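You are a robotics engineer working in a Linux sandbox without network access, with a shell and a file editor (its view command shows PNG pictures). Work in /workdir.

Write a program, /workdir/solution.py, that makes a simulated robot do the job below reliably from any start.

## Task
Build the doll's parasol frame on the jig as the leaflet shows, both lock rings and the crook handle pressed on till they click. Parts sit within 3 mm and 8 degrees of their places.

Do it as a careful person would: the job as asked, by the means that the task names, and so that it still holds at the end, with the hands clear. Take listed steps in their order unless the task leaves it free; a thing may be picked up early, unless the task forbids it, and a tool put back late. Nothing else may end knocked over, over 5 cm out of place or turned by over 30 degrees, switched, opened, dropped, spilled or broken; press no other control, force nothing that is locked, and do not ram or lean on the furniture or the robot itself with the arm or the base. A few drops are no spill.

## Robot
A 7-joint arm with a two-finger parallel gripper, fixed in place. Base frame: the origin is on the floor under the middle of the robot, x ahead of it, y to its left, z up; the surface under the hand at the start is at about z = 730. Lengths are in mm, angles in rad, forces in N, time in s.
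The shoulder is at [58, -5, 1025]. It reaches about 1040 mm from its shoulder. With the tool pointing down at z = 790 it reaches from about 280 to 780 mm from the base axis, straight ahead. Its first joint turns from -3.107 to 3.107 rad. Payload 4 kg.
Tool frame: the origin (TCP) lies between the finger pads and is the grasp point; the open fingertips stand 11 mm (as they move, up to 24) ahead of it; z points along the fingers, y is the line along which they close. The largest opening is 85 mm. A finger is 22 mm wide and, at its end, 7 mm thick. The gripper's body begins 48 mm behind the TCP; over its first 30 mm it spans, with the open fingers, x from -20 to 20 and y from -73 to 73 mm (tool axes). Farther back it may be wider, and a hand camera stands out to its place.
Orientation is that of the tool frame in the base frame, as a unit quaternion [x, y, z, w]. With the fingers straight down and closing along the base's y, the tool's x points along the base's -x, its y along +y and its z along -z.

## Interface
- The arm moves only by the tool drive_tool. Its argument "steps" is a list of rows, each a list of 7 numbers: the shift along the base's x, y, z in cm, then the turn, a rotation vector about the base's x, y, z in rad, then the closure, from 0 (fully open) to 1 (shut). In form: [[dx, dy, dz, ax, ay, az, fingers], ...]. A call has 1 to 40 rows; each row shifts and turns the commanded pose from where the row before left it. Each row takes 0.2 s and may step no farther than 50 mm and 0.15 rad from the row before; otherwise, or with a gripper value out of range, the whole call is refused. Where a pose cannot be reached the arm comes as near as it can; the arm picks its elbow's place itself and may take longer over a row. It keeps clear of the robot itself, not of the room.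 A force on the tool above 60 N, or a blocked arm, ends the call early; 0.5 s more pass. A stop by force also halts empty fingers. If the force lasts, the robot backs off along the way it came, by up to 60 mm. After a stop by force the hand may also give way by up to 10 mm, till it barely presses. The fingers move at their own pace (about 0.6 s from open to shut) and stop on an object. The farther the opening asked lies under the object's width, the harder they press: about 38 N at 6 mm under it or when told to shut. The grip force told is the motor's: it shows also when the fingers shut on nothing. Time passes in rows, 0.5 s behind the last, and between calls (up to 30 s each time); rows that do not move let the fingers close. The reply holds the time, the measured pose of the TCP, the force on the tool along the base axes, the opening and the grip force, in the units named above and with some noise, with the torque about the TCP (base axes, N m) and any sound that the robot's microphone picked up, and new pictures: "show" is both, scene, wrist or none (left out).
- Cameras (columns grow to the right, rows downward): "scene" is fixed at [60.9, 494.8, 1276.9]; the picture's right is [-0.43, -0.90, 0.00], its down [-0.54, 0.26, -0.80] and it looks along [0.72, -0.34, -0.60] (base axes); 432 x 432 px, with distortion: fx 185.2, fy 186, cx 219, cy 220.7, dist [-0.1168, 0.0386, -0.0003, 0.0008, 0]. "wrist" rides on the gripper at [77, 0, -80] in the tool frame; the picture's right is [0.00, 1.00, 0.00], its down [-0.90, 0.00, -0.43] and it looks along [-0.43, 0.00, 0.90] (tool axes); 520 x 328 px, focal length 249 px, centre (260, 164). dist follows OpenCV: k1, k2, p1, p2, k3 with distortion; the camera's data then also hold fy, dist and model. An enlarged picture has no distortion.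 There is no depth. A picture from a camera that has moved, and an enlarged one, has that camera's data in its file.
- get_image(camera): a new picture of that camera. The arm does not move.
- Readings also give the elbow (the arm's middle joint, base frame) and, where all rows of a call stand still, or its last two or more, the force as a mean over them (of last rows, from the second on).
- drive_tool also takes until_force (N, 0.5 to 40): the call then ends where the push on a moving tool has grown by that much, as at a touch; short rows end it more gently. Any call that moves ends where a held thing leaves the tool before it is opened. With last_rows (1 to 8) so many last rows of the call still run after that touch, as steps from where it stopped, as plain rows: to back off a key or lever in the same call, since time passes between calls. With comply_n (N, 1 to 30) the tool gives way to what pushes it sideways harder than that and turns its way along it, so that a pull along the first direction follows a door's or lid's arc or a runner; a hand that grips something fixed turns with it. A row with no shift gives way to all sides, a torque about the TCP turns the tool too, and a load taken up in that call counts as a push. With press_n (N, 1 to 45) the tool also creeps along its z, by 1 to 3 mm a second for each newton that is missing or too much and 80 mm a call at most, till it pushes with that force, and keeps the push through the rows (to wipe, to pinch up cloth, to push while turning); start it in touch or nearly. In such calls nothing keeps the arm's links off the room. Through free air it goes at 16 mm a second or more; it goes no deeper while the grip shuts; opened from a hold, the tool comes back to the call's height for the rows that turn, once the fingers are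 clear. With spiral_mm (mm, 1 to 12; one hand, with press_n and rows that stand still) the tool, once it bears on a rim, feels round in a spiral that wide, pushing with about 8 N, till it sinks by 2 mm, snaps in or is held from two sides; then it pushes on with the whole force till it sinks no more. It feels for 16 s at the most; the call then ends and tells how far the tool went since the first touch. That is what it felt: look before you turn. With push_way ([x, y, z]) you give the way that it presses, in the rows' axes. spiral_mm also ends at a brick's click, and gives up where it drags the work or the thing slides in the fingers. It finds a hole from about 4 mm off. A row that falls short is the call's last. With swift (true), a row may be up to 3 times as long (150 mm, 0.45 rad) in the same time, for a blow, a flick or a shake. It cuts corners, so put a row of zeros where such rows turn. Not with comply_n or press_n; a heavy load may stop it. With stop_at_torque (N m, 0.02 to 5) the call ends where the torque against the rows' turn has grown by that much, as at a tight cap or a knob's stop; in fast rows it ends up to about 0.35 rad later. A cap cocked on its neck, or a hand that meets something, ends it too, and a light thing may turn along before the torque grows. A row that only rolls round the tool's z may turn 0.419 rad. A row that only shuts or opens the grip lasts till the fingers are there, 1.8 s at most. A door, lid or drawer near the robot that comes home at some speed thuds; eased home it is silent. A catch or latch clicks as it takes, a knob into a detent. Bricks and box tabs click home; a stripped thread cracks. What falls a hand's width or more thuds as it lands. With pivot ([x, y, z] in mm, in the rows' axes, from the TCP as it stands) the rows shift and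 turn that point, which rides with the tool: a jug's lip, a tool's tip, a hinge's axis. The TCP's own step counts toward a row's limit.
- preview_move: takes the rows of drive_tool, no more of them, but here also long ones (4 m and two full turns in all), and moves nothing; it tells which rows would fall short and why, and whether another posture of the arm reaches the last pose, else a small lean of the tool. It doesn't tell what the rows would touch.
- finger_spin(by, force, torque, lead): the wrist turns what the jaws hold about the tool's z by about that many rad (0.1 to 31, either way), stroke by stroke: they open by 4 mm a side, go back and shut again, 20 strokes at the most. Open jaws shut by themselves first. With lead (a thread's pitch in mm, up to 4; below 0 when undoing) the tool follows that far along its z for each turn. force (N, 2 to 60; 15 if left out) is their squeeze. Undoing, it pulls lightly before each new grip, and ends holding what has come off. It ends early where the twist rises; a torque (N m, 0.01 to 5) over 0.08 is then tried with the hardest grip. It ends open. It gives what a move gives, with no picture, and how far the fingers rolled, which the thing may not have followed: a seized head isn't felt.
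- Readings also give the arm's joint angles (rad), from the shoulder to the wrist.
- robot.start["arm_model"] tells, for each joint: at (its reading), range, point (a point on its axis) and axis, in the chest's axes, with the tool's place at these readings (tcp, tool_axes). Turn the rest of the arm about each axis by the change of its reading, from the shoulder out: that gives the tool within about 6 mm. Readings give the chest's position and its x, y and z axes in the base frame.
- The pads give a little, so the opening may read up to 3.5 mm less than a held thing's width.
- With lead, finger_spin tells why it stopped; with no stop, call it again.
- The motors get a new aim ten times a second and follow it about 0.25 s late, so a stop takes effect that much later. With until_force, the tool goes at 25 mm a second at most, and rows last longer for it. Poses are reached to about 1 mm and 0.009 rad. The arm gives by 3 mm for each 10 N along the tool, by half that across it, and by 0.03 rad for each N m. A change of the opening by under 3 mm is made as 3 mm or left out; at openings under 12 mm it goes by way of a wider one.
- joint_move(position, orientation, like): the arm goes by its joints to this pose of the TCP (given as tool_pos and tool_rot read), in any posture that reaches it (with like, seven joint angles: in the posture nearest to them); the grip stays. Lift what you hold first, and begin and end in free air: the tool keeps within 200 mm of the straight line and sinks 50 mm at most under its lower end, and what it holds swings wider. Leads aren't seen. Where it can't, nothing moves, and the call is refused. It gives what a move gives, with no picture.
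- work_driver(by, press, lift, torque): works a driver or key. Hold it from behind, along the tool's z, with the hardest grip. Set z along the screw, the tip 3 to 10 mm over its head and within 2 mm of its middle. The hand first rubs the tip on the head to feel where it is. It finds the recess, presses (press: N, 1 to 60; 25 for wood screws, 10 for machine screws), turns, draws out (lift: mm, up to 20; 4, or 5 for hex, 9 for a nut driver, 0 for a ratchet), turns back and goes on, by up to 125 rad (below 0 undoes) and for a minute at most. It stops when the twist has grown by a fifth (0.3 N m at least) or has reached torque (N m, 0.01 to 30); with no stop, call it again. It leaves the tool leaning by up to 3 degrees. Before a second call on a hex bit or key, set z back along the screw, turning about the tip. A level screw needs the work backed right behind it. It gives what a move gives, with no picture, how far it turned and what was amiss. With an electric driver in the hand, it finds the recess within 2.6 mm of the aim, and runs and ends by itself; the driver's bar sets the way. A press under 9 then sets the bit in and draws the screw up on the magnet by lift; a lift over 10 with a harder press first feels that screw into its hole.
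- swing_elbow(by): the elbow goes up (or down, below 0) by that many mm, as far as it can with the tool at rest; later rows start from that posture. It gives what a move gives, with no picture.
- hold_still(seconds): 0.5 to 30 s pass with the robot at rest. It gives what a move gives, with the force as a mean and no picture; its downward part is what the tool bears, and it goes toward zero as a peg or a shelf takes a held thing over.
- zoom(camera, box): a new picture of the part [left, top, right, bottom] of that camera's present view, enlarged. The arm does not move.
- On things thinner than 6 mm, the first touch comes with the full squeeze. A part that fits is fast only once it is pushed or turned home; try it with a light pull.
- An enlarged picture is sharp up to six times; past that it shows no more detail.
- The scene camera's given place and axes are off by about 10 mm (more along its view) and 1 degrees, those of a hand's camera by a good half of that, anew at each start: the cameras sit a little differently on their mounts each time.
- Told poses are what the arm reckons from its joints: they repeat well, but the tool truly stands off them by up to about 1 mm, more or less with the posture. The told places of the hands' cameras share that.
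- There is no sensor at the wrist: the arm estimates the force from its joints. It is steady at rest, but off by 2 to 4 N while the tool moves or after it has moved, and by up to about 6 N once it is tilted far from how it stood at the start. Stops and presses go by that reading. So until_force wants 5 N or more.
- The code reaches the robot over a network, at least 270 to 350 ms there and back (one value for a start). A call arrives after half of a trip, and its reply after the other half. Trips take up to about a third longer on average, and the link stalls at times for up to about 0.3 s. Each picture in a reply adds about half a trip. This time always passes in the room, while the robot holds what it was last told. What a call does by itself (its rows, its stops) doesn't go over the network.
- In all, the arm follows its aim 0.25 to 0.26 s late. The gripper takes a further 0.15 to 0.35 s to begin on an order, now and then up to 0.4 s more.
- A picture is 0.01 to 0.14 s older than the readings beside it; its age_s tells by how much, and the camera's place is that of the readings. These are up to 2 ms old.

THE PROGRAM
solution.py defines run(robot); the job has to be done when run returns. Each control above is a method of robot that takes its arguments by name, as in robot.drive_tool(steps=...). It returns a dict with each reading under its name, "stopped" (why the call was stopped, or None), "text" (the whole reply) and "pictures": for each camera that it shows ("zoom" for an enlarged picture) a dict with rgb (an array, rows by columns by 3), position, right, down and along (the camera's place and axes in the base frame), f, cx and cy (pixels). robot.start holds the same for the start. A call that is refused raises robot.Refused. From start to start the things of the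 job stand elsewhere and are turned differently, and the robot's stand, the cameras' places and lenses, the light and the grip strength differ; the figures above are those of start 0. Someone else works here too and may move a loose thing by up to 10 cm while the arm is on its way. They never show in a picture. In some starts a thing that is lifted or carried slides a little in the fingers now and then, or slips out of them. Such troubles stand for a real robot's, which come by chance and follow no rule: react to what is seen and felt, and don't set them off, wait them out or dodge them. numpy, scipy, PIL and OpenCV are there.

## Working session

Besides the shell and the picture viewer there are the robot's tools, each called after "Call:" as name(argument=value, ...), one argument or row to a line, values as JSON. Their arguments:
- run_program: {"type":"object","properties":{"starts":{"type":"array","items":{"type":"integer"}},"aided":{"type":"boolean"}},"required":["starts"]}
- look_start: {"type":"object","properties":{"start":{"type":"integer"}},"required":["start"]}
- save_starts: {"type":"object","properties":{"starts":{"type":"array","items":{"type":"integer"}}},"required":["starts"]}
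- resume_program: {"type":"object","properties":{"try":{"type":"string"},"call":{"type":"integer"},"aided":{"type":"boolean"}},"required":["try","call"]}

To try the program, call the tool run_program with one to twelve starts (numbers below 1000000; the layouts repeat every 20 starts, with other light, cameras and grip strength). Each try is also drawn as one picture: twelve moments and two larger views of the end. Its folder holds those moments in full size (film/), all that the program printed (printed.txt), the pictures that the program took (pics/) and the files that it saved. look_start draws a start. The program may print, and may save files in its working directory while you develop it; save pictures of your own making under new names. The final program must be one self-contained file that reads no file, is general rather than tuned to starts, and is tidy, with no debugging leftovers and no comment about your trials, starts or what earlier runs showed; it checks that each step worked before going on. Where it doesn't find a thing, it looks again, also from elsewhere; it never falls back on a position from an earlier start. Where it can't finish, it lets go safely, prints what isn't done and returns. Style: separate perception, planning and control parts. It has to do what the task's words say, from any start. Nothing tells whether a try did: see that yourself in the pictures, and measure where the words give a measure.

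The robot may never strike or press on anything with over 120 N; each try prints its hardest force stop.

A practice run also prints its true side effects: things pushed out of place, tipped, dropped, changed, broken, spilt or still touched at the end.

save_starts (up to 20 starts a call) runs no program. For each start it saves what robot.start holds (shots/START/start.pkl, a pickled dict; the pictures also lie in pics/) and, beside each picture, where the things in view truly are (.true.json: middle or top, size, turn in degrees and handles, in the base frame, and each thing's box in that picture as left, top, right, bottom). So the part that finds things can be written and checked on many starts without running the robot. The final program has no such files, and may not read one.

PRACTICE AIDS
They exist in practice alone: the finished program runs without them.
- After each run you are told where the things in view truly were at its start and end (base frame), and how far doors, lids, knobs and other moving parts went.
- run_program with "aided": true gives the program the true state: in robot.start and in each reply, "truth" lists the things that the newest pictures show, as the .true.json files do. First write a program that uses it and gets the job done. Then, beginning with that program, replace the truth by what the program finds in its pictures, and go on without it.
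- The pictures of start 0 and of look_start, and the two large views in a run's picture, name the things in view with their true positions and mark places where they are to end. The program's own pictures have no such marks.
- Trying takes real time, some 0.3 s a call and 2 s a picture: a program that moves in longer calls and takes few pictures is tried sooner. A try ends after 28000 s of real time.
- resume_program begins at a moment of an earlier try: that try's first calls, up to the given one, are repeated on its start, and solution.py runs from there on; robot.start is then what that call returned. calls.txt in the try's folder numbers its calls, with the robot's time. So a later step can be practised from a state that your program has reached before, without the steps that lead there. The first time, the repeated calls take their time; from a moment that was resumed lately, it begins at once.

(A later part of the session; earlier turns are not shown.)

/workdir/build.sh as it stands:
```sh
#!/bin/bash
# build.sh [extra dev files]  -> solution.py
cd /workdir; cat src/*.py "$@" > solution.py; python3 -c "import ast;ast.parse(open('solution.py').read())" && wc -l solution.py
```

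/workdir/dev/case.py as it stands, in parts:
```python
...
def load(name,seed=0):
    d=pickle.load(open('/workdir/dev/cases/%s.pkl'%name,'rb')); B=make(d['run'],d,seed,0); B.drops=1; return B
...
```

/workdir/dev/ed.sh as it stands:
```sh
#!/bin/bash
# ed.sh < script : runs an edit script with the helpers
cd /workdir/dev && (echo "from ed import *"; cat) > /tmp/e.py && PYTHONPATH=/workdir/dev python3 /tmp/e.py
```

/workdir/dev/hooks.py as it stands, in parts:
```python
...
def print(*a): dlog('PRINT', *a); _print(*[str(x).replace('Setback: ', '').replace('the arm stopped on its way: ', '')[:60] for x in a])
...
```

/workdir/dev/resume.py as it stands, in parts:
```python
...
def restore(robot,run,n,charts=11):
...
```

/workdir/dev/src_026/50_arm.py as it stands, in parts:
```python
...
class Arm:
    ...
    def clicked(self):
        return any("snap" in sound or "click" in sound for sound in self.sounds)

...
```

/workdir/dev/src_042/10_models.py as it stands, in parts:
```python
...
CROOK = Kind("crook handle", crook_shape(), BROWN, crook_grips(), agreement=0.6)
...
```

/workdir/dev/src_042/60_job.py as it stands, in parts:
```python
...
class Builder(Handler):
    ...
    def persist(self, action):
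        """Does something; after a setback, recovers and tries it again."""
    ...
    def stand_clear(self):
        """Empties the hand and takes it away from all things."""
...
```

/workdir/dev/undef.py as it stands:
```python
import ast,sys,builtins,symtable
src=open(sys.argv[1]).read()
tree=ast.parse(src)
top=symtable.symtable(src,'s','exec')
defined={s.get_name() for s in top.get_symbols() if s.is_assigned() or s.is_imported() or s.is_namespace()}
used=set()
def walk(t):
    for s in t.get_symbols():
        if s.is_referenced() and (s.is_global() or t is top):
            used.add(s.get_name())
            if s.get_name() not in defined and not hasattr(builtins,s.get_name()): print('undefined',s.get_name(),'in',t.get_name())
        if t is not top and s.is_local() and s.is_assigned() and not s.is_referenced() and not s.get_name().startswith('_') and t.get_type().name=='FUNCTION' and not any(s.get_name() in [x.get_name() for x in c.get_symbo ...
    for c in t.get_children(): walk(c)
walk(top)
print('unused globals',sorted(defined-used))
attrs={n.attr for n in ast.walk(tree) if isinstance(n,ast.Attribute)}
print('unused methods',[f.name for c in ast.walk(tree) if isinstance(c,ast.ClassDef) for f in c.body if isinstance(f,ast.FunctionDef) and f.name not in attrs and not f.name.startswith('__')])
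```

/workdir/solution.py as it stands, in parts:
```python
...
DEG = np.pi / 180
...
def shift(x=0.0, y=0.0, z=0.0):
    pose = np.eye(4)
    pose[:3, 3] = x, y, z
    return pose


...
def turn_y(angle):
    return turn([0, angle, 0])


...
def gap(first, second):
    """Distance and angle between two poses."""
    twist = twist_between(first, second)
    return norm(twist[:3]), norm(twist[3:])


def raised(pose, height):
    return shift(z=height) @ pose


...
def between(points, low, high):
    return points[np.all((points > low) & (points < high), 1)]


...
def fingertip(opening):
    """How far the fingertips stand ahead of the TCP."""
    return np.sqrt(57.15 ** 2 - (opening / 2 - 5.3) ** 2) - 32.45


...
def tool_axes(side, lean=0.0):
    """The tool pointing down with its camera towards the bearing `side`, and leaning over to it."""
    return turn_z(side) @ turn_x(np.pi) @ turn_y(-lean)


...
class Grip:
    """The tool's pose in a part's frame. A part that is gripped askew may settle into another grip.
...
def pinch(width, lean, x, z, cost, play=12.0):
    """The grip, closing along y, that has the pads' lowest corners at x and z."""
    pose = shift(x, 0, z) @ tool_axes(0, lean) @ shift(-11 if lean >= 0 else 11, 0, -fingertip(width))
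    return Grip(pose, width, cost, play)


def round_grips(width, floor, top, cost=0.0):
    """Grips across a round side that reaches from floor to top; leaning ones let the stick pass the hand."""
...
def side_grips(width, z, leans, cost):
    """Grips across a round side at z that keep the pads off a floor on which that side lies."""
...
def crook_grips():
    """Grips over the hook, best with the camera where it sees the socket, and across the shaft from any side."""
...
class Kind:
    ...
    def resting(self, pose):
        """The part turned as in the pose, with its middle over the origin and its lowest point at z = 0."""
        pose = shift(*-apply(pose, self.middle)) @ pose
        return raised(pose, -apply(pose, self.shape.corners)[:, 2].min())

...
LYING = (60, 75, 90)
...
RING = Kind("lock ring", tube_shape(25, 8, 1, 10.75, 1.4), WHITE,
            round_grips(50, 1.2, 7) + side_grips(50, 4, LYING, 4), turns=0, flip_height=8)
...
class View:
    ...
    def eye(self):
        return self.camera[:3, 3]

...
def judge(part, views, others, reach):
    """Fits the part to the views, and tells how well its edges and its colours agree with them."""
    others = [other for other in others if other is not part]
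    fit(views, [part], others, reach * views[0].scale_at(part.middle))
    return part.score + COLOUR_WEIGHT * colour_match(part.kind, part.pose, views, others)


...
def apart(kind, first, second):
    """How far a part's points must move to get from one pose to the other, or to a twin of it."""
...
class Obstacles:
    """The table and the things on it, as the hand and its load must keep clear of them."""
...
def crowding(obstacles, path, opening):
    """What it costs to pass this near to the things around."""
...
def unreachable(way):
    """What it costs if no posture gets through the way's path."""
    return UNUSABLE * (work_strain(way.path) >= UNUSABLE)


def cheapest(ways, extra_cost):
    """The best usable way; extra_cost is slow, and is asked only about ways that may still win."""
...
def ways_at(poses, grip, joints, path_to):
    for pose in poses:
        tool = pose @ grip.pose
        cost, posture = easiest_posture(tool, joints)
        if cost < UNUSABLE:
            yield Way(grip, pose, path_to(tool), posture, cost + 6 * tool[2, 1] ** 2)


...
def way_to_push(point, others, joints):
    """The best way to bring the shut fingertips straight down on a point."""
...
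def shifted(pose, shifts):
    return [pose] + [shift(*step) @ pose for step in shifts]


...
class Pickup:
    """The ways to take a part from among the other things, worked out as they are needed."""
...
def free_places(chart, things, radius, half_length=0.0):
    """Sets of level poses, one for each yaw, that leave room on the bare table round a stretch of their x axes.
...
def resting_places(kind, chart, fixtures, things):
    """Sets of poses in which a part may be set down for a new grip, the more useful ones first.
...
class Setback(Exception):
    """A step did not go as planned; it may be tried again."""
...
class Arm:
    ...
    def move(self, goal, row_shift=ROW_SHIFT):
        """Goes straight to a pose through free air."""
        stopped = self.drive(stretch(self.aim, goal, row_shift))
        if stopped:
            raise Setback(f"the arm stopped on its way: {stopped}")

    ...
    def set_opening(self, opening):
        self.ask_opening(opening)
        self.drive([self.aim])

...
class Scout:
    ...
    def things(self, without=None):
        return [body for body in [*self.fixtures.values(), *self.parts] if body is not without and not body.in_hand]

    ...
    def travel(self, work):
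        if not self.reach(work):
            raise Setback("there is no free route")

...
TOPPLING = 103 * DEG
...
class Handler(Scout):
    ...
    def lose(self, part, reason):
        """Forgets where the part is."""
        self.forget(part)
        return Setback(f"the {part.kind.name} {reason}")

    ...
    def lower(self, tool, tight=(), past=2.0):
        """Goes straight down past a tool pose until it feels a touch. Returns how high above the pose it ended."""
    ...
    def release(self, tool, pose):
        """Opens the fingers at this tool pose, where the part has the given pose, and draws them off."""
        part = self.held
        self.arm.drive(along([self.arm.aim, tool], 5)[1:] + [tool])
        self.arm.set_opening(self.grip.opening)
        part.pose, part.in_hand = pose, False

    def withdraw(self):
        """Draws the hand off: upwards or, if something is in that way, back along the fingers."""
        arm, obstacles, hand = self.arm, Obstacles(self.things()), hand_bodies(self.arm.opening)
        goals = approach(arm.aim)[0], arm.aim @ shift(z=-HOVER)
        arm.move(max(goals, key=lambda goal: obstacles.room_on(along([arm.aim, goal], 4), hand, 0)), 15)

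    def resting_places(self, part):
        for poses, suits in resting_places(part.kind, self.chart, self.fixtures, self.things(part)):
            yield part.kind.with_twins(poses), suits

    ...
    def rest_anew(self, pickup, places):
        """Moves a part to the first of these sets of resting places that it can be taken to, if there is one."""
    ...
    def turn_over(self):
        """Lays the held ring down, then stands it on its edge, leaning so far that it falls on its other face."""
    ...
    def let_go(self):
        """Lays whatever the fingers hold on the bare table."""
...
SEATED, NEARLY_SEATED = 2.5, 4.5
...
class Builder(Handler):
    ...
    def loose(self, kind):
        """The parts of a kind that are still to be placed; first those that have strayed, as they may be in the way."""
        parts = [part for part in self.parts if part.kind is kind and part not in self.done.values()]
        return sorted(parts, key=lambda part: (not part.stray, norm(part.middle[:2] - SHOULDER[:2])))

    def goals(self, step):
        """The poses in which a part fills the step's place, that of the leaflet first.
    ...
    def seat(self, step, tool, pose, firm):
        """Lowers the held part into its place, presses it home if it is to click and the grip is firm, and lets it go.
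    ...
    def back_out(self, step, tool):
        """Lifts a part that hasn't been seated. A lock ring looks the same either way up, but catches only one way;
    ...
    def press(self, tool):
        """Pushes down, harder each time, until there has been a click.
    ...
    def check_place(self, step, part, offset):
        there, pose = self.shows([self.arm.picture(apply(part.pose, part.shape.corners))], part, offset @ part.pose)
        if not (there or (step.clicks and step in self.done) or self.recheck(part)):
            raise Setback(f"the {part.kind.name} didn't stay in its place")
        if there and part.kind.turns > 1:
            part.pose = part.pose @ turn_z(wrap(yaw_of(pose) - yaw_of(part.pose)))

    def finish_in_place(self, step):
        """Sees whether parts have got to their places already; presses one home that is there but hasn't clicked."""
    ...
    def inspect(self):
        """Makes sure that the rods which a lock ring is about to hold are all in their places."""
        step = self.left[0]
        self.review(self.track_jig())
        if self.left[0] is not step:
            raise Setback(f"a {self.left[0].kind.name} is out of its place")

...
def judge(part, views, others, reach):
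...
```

```bash
cd /workdir && dev/ed.sh <<'E'
sub(M,'''CROOK_TOP = (18, 0, 65.4)
''','')
sub(M,'''HUB_RIM_GRIPS = ''','''CROOK_PUSHES = [Grip(shift(18, 0, 65.4) @ tool_axes(side) @ shift(z=-fingertip(0)), 0, 0)
                for side in np.arange(0, 360, 30) * DEG]
HUB_RIM_GRIPS = ''')
sub(M,'''            round_grips(50, 1.2, 7) + side_grips(50, 4, LYING, 4), turns=0, flip_height=8)''',
'''            round_grips(50, 1.2, 7) + side_grips(50, 4, LYING, 4), turns=0, flip_height=8,
            pushes=[pinch(28, lean * DEG, 0, 8, 0) for lean in (38, 44)])''')
sub(M,'''crook_grips(), agreement=0.6)''','''crook_grips(), agreement=0.6, pushes=CROOK_PUSHES)''')
sub(M,'''    A view of it agrees with its model by `agreement` at least; see judge."""''',
'''    A view of it agrees with its model by `agreement` at least; see judge.
    `pushes` are like grips, but set the fingertips on top of the part to press it home."""''')
sub(M,'''    agreement: float = 0.68
''','''    agreement: float = 0.68
    pushes: list = ()
''')
between(H,'''def way_to_push(''','''def shifted(''','''def way_to_push(kind, pose, others, joints):
    """The best way to bring the fingertips down on a part that is to be pressed into this pose."""
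    poses = [pose @ twin for twin in kind.twins]
    ways = [way for push in kind.pushes for way in ways_at(poses, push, joints, approach)]
    return cheapest(ways, lambda way: crowding(others, way.path, way.grip.width) + unreachable(way))


''')
between(J,'''    def turn_over(self):''','''    def let_go(self):''','''    def turn_over(self, ring):
        """Lays a ring on the table, then stands it on its edge, leaning so far that it falls on its other face."""
        others, leaning = self.things(ring), RING.resting(turn_y(-TOPPLING))
        free = free_places(self.chart, others, 3 * RING.radius)
        on_edge = [([place @ leaning for place in places], None) for places in free]
        for places in (self.resting_places(ring), on_edge):
            self.rest_anew(Pickup(ring, others, self.arm.joints), places)

''')
sub(J,'''                if self.seat(step, tool, way.pose, self.grip.firm):
                    return self.check_place(step, part, offset)
                self.back_out(step, tool)
''','''                if self.seat(step, tool, way.pose):
                    return self.check_place(step, part, offset)
                self.arm.move(raised(self.arm.aim, (tool - self.arm.aim)[2, 3] + step.height), 10)
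''')
between(J,'''    def seat(self, step, tool, pose, firm):''','''    def press(self, tool):''','''    def seat(self, step, tool, pose):
        """Lowers the held part into its place, presses it if it is to click and the grip is firm, and lets it go.
        Tells whether it got there. If it hasn't clicked, it is left there to be pushed home with the fingertips."""
        arm, part = self.arm, self.held
        above = self.lower(tool, step.tight)
        if above > min(step.leeway, NEARLY_SEATED) and not isinstance(step.kind, Rod):
            tool = shift(*(arm.pose - tool)[:2, 3]) @ tool  # A chamfer may have led it aside: go on from there.
            above = self.lower(tool, step.tight)
        pressing = step.clicks and self.grip.firm and above < NEARLY_SEATED
        home = self.press(tool) if pressing else not step.clicks
        blocked = step.kind is RING and not home and arm.pose[2, 3] > tool[2, 3] + 2.5
        if above > step.leeway or blocked:
            return False
        self.release(arm.aim if pressing else raised(tool, max(above - 0.5, 0)), pose)
        if home:
            self.done[step], arm.clicked = part, False
        self.withdraw()
        if pressing and "pop" in arm.heard:
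            raise self.lose(part, "has come off again")
        return True

''')
between(J,'''    def finish_in_place(self, step):''','''    def inspect(self):''','''    def finish_in_place(self, step):
        """Sees whether parts have got to their places already; pushes one home that is there but hasn't clicked."""
        for part in self.loose(step.kind):
            if step.clicks:
                goal = min(self.goals(step), key=lambda goal: gap(goal, part.pose)[1])
                above = (part.pose - goal)[2, 3]
                if above < 12 and apart(part.kind, part.pose, raised(goal, above)) < 3:
                    return self.push_home(step, part, goal)
            else:
                for other in self.left:
                    if other.kind is part.kind and apart(part.kind, part.pose, self.goals(other)[0]) < 3:
                        self.done[other] = part

    def push_home(self, step, part, goal):
        """Presses a part home with the fingertips. A lock ring looks the same either way up, but catches only one way."""
        way = way_to_push(part.kind, goal, Obstacles(self.things(part)), self.arm.joints)
        if way is None:
            return
        self.travel(way.path)
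        self.arm.set_opening(way.grip.width)
        self.lower(way.path[1])
        if self.press(way.path[1]):
            self.done[step], part.pose, self.arm.clicked = part, goal, False
        self.withdraw()
        self.check_place(step, part, np.eye(4))
        if step.kind is RING and step not in self.done:
            self.turn_over(part)
            raise Setback("the lock ring went home without a click")

''')
sub(J,'''"""Presses a part home with the fingertips. A lock ring looks the same either way up, but catches only one way."""''','''"""Presses a part home with the fingertips.
        A lock ring looks the same either way up, but catches only one way."""''')
sub(D,", 'seat_anew')",")")
E
./build.sh; python3 dev/undef.py solution.py | grep -v "unused local"; awk 'length>120 {print FILENAME":"FNR": "$0}' src/*.py; grep -n "pic49\|#175\|#176\|pic48" runs/042_start186/log.txt | cut -c1-120; grep -nE "^>>|^<<|pic|until_force" runs/031_start18/log.txt | head -20 | cut -c1-150; head -3 runs/031_start18/calls.txt; grep -n "" runs/031_start18/solution.py | tail -16
```

```text
2808 solution.py
unused globals ['run']
unused methods []
277:  pic48 #168 zoom 4.1 view-aim [0.07 0.37 0.25] q [-0.78  0.99 -0.24  1.42 -0.58  1.13 -0.85]
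284:  pic49 #174 zoom 4.5 view-aim [0.07 0.75 0.69] q [-0.36  0.76 -0.33  1.35 -0.57  1.22 -1.21]
288:  #175 442.2s drive_tool2 up0  pos [602.6 113.8 961.6] F [0.3 0.6 0.9] w 49.9  
289:  #176 450.7s drive_tool38 up-5 {'until_force': 8.0} pos [602.9 113.5 805. ] F [0.1 1.1 7.2] w 49.9  
1:>> advance ========== 7 lock ring
2:>> inspect 
3:>> track_jig 
5:  pic1 #2 zoom 1.4 view-aim [-0.51  0.24  0.61] q [ 0.46  0.68  0.45  1.27 -0.44  1.25 -1.53]
7:  pic2 #4 zoom 1.4 view-aim [-0.29 -0.45  0.23] q [ 0.34  0.82  0.1   0.94 -0.08  1.52  0.01]
16:>> take lock ring at [ 500. -375.  734.] up [0. 0. 1.] w 50.0 at [ 8.  0. 24.] z [-0.69 -0.   -0.72] cost 2.5 waycost 0.4
18:  pic3 #6 zoom 4.4 view-aim [-0.66 -0.28  0.47] q [-0.21  1.04  0.21  1.34  0.67  1.05  0.96]
21:  #8 553.8s drive_tool9 up-5 {'until_force': 8.0} pos [ 505.  -368.9  754.7] F [ 2.1 -1.2  0.6] w 62.1  
25:  pic4 #12 zoom 4.9 view-aim [-0.09 -0.62  0.3 ] q [ 0.61  0.64 -0.15  1.55  0.97  1.16  1.11]
30:  #14 578.5s drive_tool39 up-5 {'until_force': 8.0} pos [597.4 175.7 803.2] F [ 1.7 -0.7  4.3] w 50.1  
31:<< lower ended 0.4 False
32:  #15 581.7s drive_tool12 up1 {'until_force': 27} pos [597.8 175.4 800. ] F [-3.6 -1.8 24. ] w 50.1  
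34:  #17 587.2s drive_tool14 up-1 {'until_force': 34} pos [597.6 175.6 799.4] F [-7.1 -2.6 27. ] w 49.5  
36:  #19 593.5s drive_tool17 up-1 {'until_force': 40} pos [597.8 175.2 795.7] F [-6.5 -3.6 28.4] w 49.5  
38:<< press ended 0.0 False
42:>> turn_over 
43:>> set_down 
45:  pic5 #25 zoom 5.0 view-aim [0.25 0.03 1.25] q [-0.2   1.06  0.23  1.34  0.66  1.03  0.95]
50:  #27 618.4s drive_tool10 up-5 {'until_force': 8.0} pos [ 504.9 -370.3  754.9] F [ 4.  -0.7  3.2] w 49.5  
51:<< lower ended 0.1 False
1 4.8 s drive_tool
2 5.1 s get_image
3 7.6 s drive_tool
2762:    for a,p,h,pl in d['state']:
2763:        if a in _SH: B.fixtures[_SH[a]]=Body(_SH[a].shape,p)
2764:        else:
2765:            B.parts.append(Part(_KI[a].shape,p,in_hand=h,kind=_KI[a]))
2766:            if pl is not None: B.done[LEAFLET_STEPS[pl]]=B.parts[-1]
2767:    B.chart=Chart([View(_load(run,k),L,85) for k in range(1,charts+1)],*WORKSPACE)
2768:    B.survey=lambda:None
2769:    return B
2770:
2771:
2772:def run(robot):
2773:    B=restore(robot,'027_start18',61)
2774:    for p in B.parts:
2775:        if p.kind is RING and p.pose[1,3]<-300: p.stray=True
2776:    try: B.persist(B.advance)
2777:    except Impasse as e: print(e)
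```

```bash
cd /workdir && dev/ed.sh <<'E'
sub(J,'''        blocked = step.kind is RING and not home and arm.pose[2, 3] > tool[2, 3] + 2.5
        if above > step.leeway or blocked:
''','''        if above > (RING_CATCH if step.kind is RING and not home else step.leeway):
''')
sub(J,"SEATED, NEARLY_SEATED = 2.5, 4.5","SEATED, NEARLY_SEATED = 2.5, 4.5\nRING_CATCH = 3.0  # A lock ring that stops higher than this rests on something other than its catch.")
E
python3 - <<'E'
import pickle
print(pickle.load(open('/workdir/runs/027_start18/v061.pkl','rb'))['call'])
E
cat > dev/r1.py <<'E'


def run(robot):
    t=robot.start.get('time',0)
    try:
        if t<480:
            B=restore(robot,'042_start186',49); B.grip.firm=False
            for g in RING.grips+CROOK.grips: g.firm=False
            for _ in range(20): B.persist(B.advance)
        else:
            B=restore(robot,'027_start18',61)
            for p in B.parts:
                if p.kind is RING and p.pose[1,3]<-300: p.stray=True
            for _ in range(3): B.persist(B.advance)
    except Impasse as e: print(e)
    B.stand_clear(); print([s.kind.name for s in B.left][:3])
E
./build.sh dev/hooks.py dev/resume.py dev/r1.py; head -2 runs/031_start18/printed.txt; grep -m1 "#1 " runs/031_start18/log.txt
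```

```text
211
2973 solution.py
the lock ring went home without a click
  #1 535.7s drive_tool15 up151  pos [601.6 164.2 944. ] F [-0.3 -1.8 -0.5] w 62.1  
```

Call:
resume_program(
  try="042_start186",
  call=174,
  aided=true,
)

```text
start 186: the program ran to its end; ended at 1002 s after 239 calls; force stops 0; side effects: none; picture: runs/043_start186/film.png
truly, at the start (base frame, mm): short black notch middle [767.0, -220.0, 748.0], turned 69.0 degrees; yellow stop sleeve middle [632.0, -123.0, 753.0], turned -90.0 degrees; tall green runner middle [429.0, -195.0, 758.0], turned -100.0 degrees; gold tip cup middle [483.0, -307.0, 736.0], turned -116.0 degrees; red collar middle [702.0, -123.0, 751.0], turned -90.0 degrees; long bamboo rib middle [661.0, 525.0, 760.0], turned -12.0 degrees; long bamboo rib middle [654.0, 492.0, 760.0], turned -12.0 degrees; long bamboo rib middle [647.0, 459.0, 760.0], turned -12.0 degrees; long bamboo rib middle [640.0, 425.0, 760.0], turned -12.0 degrees; long bamboo rib middle [633.0, 392.0, 760.0], turned -12.0 degrees; red stretcher middle [497.0, 420.0, 755.0], turned -12.0 degrees; long bamboo rib middle [626.0, 359.0, 760.0], turned -12.0 degrees; red stretcher middle [490.0, 387.0, 755.0], turned -12.0 degrees; white lock ring middle [562.0, -123.0, 752.0], turned -90.0 degrees; white lock ring middle [562.0, -207.0, 752.0], turned -90.0 degrees; crook handle middle [702.0, -215.0, 774.0], turned -90.0 degrees
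truly, at the end (base frame, mm): tall green runner middle [602.0, 120.0, 832.0], turned 35.0 degrees; gold tip cup middle [602.0, 120.0, 896.0], turned -25.0 degrees; red collar middle [602.0, 120.0, 908.0], turned -61.0 degrees; long bamboo rib middle [524.0, 75.0, 778.0], turned -150.0 degrees; red stretcher middle [559.0, 94.0, 801.0], turned -151.0 degrees; long bamboo rib middle [524.0, 165.0, 778.0], turned 150.0 degrees; red stretcher middle [557.0, 145.0, 801.0], turned 149.0 degrees; long bamboo rib middle [601.0, 207.0, 778.0], turned 90.0 degrees; red stretcher middle [600.0, 171.0, 801.0], turned 89.0 degrees; long bamboo rib middle [679.0, 166.0, 778.0], turned 30.0 degrees; red stretcher middle [646.0, 147.0, 801.0], turned 29.0 degrees; long bamboo rib middle [679.0, 76.0, 778.0], turned -30.0 degrees; red stretcher middle [646.0, 96.0, 801.0], turned -31.0 degrees; long bamboo rib middle [602.0, 31.0, 778.0], turned -90.0 degrees; white lock ring middle [602.0, 120.0, 783.0], turned -75.0 degrees; white lock ring middle [602.0, 120.0, 829.0], turned -30.0 degrees
[]
```

```bash
cd /workdir && awk '/========== (7|16|19)/{f=1} /========== (8|17)/{f=0} f' runs/043_start186/log.txt | grep -E "^>>|^<<|until_force|PRINT|!!|check_place|heard" | cut -c1-150
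```

```text
>> advance ========== 7 lock ring
  #4 454.6s drive_tool38 up-5 {'until_force': 8.0} pos [602.9 113.2 804.8] F [-0.2  0.9  6. ] w 49.9  
<< lower ended 1.6 False
>> release at [602. 120. 778.] up [0. 0. 1.] tool z [-0.01  0.69 -0.72]
fit2 check_place lockring worth 0.92 edge 0.67 d [0.28 0.53 2.05 0.18 0.03 0.  ]
<< advance cpu 2.2
>> advance ========== 7 lock ring
>> inspect 
>> track_jig 
>> push_home 
  #16 482.6s drive_tool11 up-5 {'until_force': 8.0} pos [603.  112.8 812.8] F [-0.5  1.   5.8] w 28.1  
<< lower ended 1.4 False
  #17 486.1s drive_tool10 up-1 {'until_force': 27} pos [602.9 112.1 812.2] F [2.3 2.4 1.5] w 26.4 stopped in row 10: the force on the tool changed by 
<< press ended 1.0 True
fit14 check_place lockring worth 0.92 edge 0.67 d [ 0.02  0.41  0.73  0.14 -0.    0.  ]
<< advance cpu 2.4
>> advance ========== 16 lock ring
>> inspect 
>> track_jig 
>> take lock ring at [ 563. -208.  752.] up [0. 0. 1.] w 50.0 at [ 5.  0. 25.] z [-0.62 -0.   -0.79] cost 2.1 waycost 0.2
  #159 820.8s drive_tool9 up-5 {'until_force': 8.0} pos [ 564.4 -201.   773.6] F [ 1.2 -1.4  3.5] w 61.9  
>> track_jig 
  #171 854.2s drive_tool29 up-5 {'until_force': 8.0} pos [598.6 124.8 851.4] F [-0.3 -2.3  9.5] w 49.9  
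<< lower ended 1.3 False
>> release at [602. 120. 824.] up [0. 0. 1.] tool z [ 0.45 -0.43 -0.79]
fit57 check_place lockring worth 0.96 edge 0.71 d [ 0.23 -0.36  1.86 -0.01  0.1  -0.  ]
<< advance cpu 7.3
>> advance ========== 16 lock ring
>> inspect 
>> track_jig 
>> push_home 
  #183 878.5s drive_tool11 up-5 {'until_force': 8.0} pos [598.8 128.1 858.6] F [ 0.3 -0.6  9.3] w 28.1  
<< lower ended 1.2 False
  #184 881.8s drive_tool10 up-1 {'until_force': 27} pos [598.5 128.8 857.1] F [-5.8 -1.2 33.2] w 25.9  heard: snap
<< press ended 1.0 True
fit67 check_place lockring worth 0.96 edge 0.68 d [ 0.5  -0.4   0.69  0.08  0.07 -0.  ]
<< advance cpu 2.0
>> advance ========== 19 crook handle
>> take crook handle at [ 703. -215.  774.] up [-0.06  0.    1.  ] w 13.0 at [ 4.  0. 58.] z [ 0. -0. -1.] cost -0.3 waycost 0.5
  #219 964.0s drive_tool9 up-5 {'until_force': 8.0} pos [ 703.4 -202.   798.5] F [1.  0.2 2.1] w 25.6  
  #225 980.4s drive_tool15 up-5 {'until_force': 8.0} pos [603.3 116.4 972.7] F [-1.2  0.7  7.7] w 13.2  
<< lower ended 0.7 False
>> release at [602. 120. 914.] up [0. 0. 1.] tool z [-0.01  0.   -1.  ]
fit76 check_place crookhandle worth 0.79 edge 0.65 d [-0.58  0.24  0.5   0.29  0.32 -0.98]
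<< advance cpu 0.9
>> advance ========== 19 crook handle
>> push_home 
  #233 993.1s drive_tool11 up-5 {'until_force': 8.0} pos [ 602.8  103.2 1004.3] F [-0.1 -1.   6.3] w 0.0  
<< lower ended 0.4 False
  #234 996.1s drive_tool10 up-1 {'until_force': 27} pos [ 603.4  101.9 1002.2] F [-2.8 -1.5 25.3] w 0.0  heard: snap
<< press ended 1.0 True
fit77 check_place crookhandle worth 0.91 edge 0.74 d [ 0.43  0.6  -2.78  0.6   0.31 -0.82]
<< advance cpu 0.2
>> stand_clear peak MB 202 cpu 44
PRINT []
```

```bash
cd /workdir && cat dev/r1.py && cat build.sh && wc -l src/*.py
```

```text
def run(robot):
    t=robot.start.get('time',0)
    try:
        if t<480:
            B=restore(robot,'042_start186',49); B.grip.firm=False
            for g in RING.grips+CROOK.grips: g.firm=False
            for _ in range(20): B.persist(B.advance)
        else:
            B=restore(robot,'027_start18',61)
            for p in B.parts:
                if p.kind is RING and p.pose[1,3]<-300: p.stray=True
            for _ in range(3): B.persist(B.advance)
    except Impasse as e: print(e)
    B.stand_clear(); print([s.kind.name for s in B.left][:3])
#!/bin/bash
# build.sh [extra dev files]  -> solution.py
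cd /workdir; cat src/*.py "$@" > solution.py; python3 -c "import ast;ast.parse(open('solution.py').read())" && wc -l solution.py
   288 src/00_geometry.py
   422 src/10_models.py
   270 src/20_fitting.py
   350 src/30_finding.py
   344 src/40_motion.py
   296 src/45_handling.py
   125 src/50_arm.py
   273 src/55_scout.py
   440 src/60_job.py
  2808 total
```

Call:
resume_program(
  try="027_start18",
  call=211,
  aided=true,
)

```text
start 18: the program ran to its end; ended at 854 s after 115 calls; force stops 0; side effects: none; picture: runs/044_start18/film.png
truly, at the start (base frame, mm): short black notch middle [492.0, -73.0, 754.0], turned -90.0 degrees; yellow stop sleeve middle [632.0, -73.0, 753.0], turned -90.0 degrees; tall green runner middle [429.0, -160.0, 758.0], turned 47.0 degrees; gold tip cup middle [529.0, -276.0, 736.0], turned -96.0 degrees; long bamboo rib middle [615.0, 585.0, 760.0], turned 2.0 degrees; long bamboo rib middle [616.0, 551.0, 760.0], turned 2.0 degrees; red stretcher middle [478.0, 546.0, 755.0], turned 2.0 degrees; long bamboo rib middle [618.0, 517.0, 760.0], turned 2.0 degrees; red stretcher middle [479.0, 512.0, 755.0], turned 2.0 degrees; long bamboo rib middle [619.0, 483.0, 760.0], turned 2.0 degrees; red stretcher middle [480.0, 478.0, 755.0], turned 2.0 degrees; long bamboo rib middle [620.0, 449.0, 760.0], turned 2.0 degrees; red stretcher middle [481.0, 444.0, 755.0], turned 2.0 degrees; long bamboo rib middle [621.0, 415.0, 760.0], turned 2.0 degrees; red stretcher middle [483.0, 410.0, 755.0], turned 2.0 degrees; white lock ring middle [562.0, -73.0, 752.0], turned -90.0 degrees
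truly, at the end (base frame, mm): short black notch middle [602.0, 170.0, 776.0], turned -90.0 degrees; yellow stop sleeve middle [602.0, 170.0, 799.0], turned -45.0 degrees; tall green runner middle [429.0, -160.0, 758.0], turned 47.0 degrees; gold tip cup middle [529.0, -276.0, 736.0], turned -96.0 degrees; red collar middle [702.0, -73.0, 751.0], turned -90.0 degrees; long bamboo rib middle [525.0, 127.0, 778.0], turned -150.0 degrees; long bamboo rib middle [526.0, 214.0, 778.0], turned 150.0 degrees; long bamboo rib middle [603.0, 259.0, 778.0], turned 90.0 degrees; long bamboo rib middle [678.0, 213.0, 778.0], turned 30.0 degrees; long bamboo rib middle [679.0, 126.0, 778.0], turned -30.0 degrees; long bamboo rib middle [603.0, 81.0, 778.0], turned -90.0 degrees; white lock ring middle [602.0, 170.0, 783.0], turned 88.0 degrees; white lock ring middle [562.0, -157.0, 752.0], turned -90.0 degrees; crook handle middle [702.0, -165.0, 774.0], turned -90.0 degrees; blue frame jig middle [602.0, 170.0, 830.0], turned -90.0 degrees; hub board middle [597.0, -115.0, 743.0], turned -90.0 degrees
the lock ring went home without a click
['runner', 'stretcher', 'stretcher']
```

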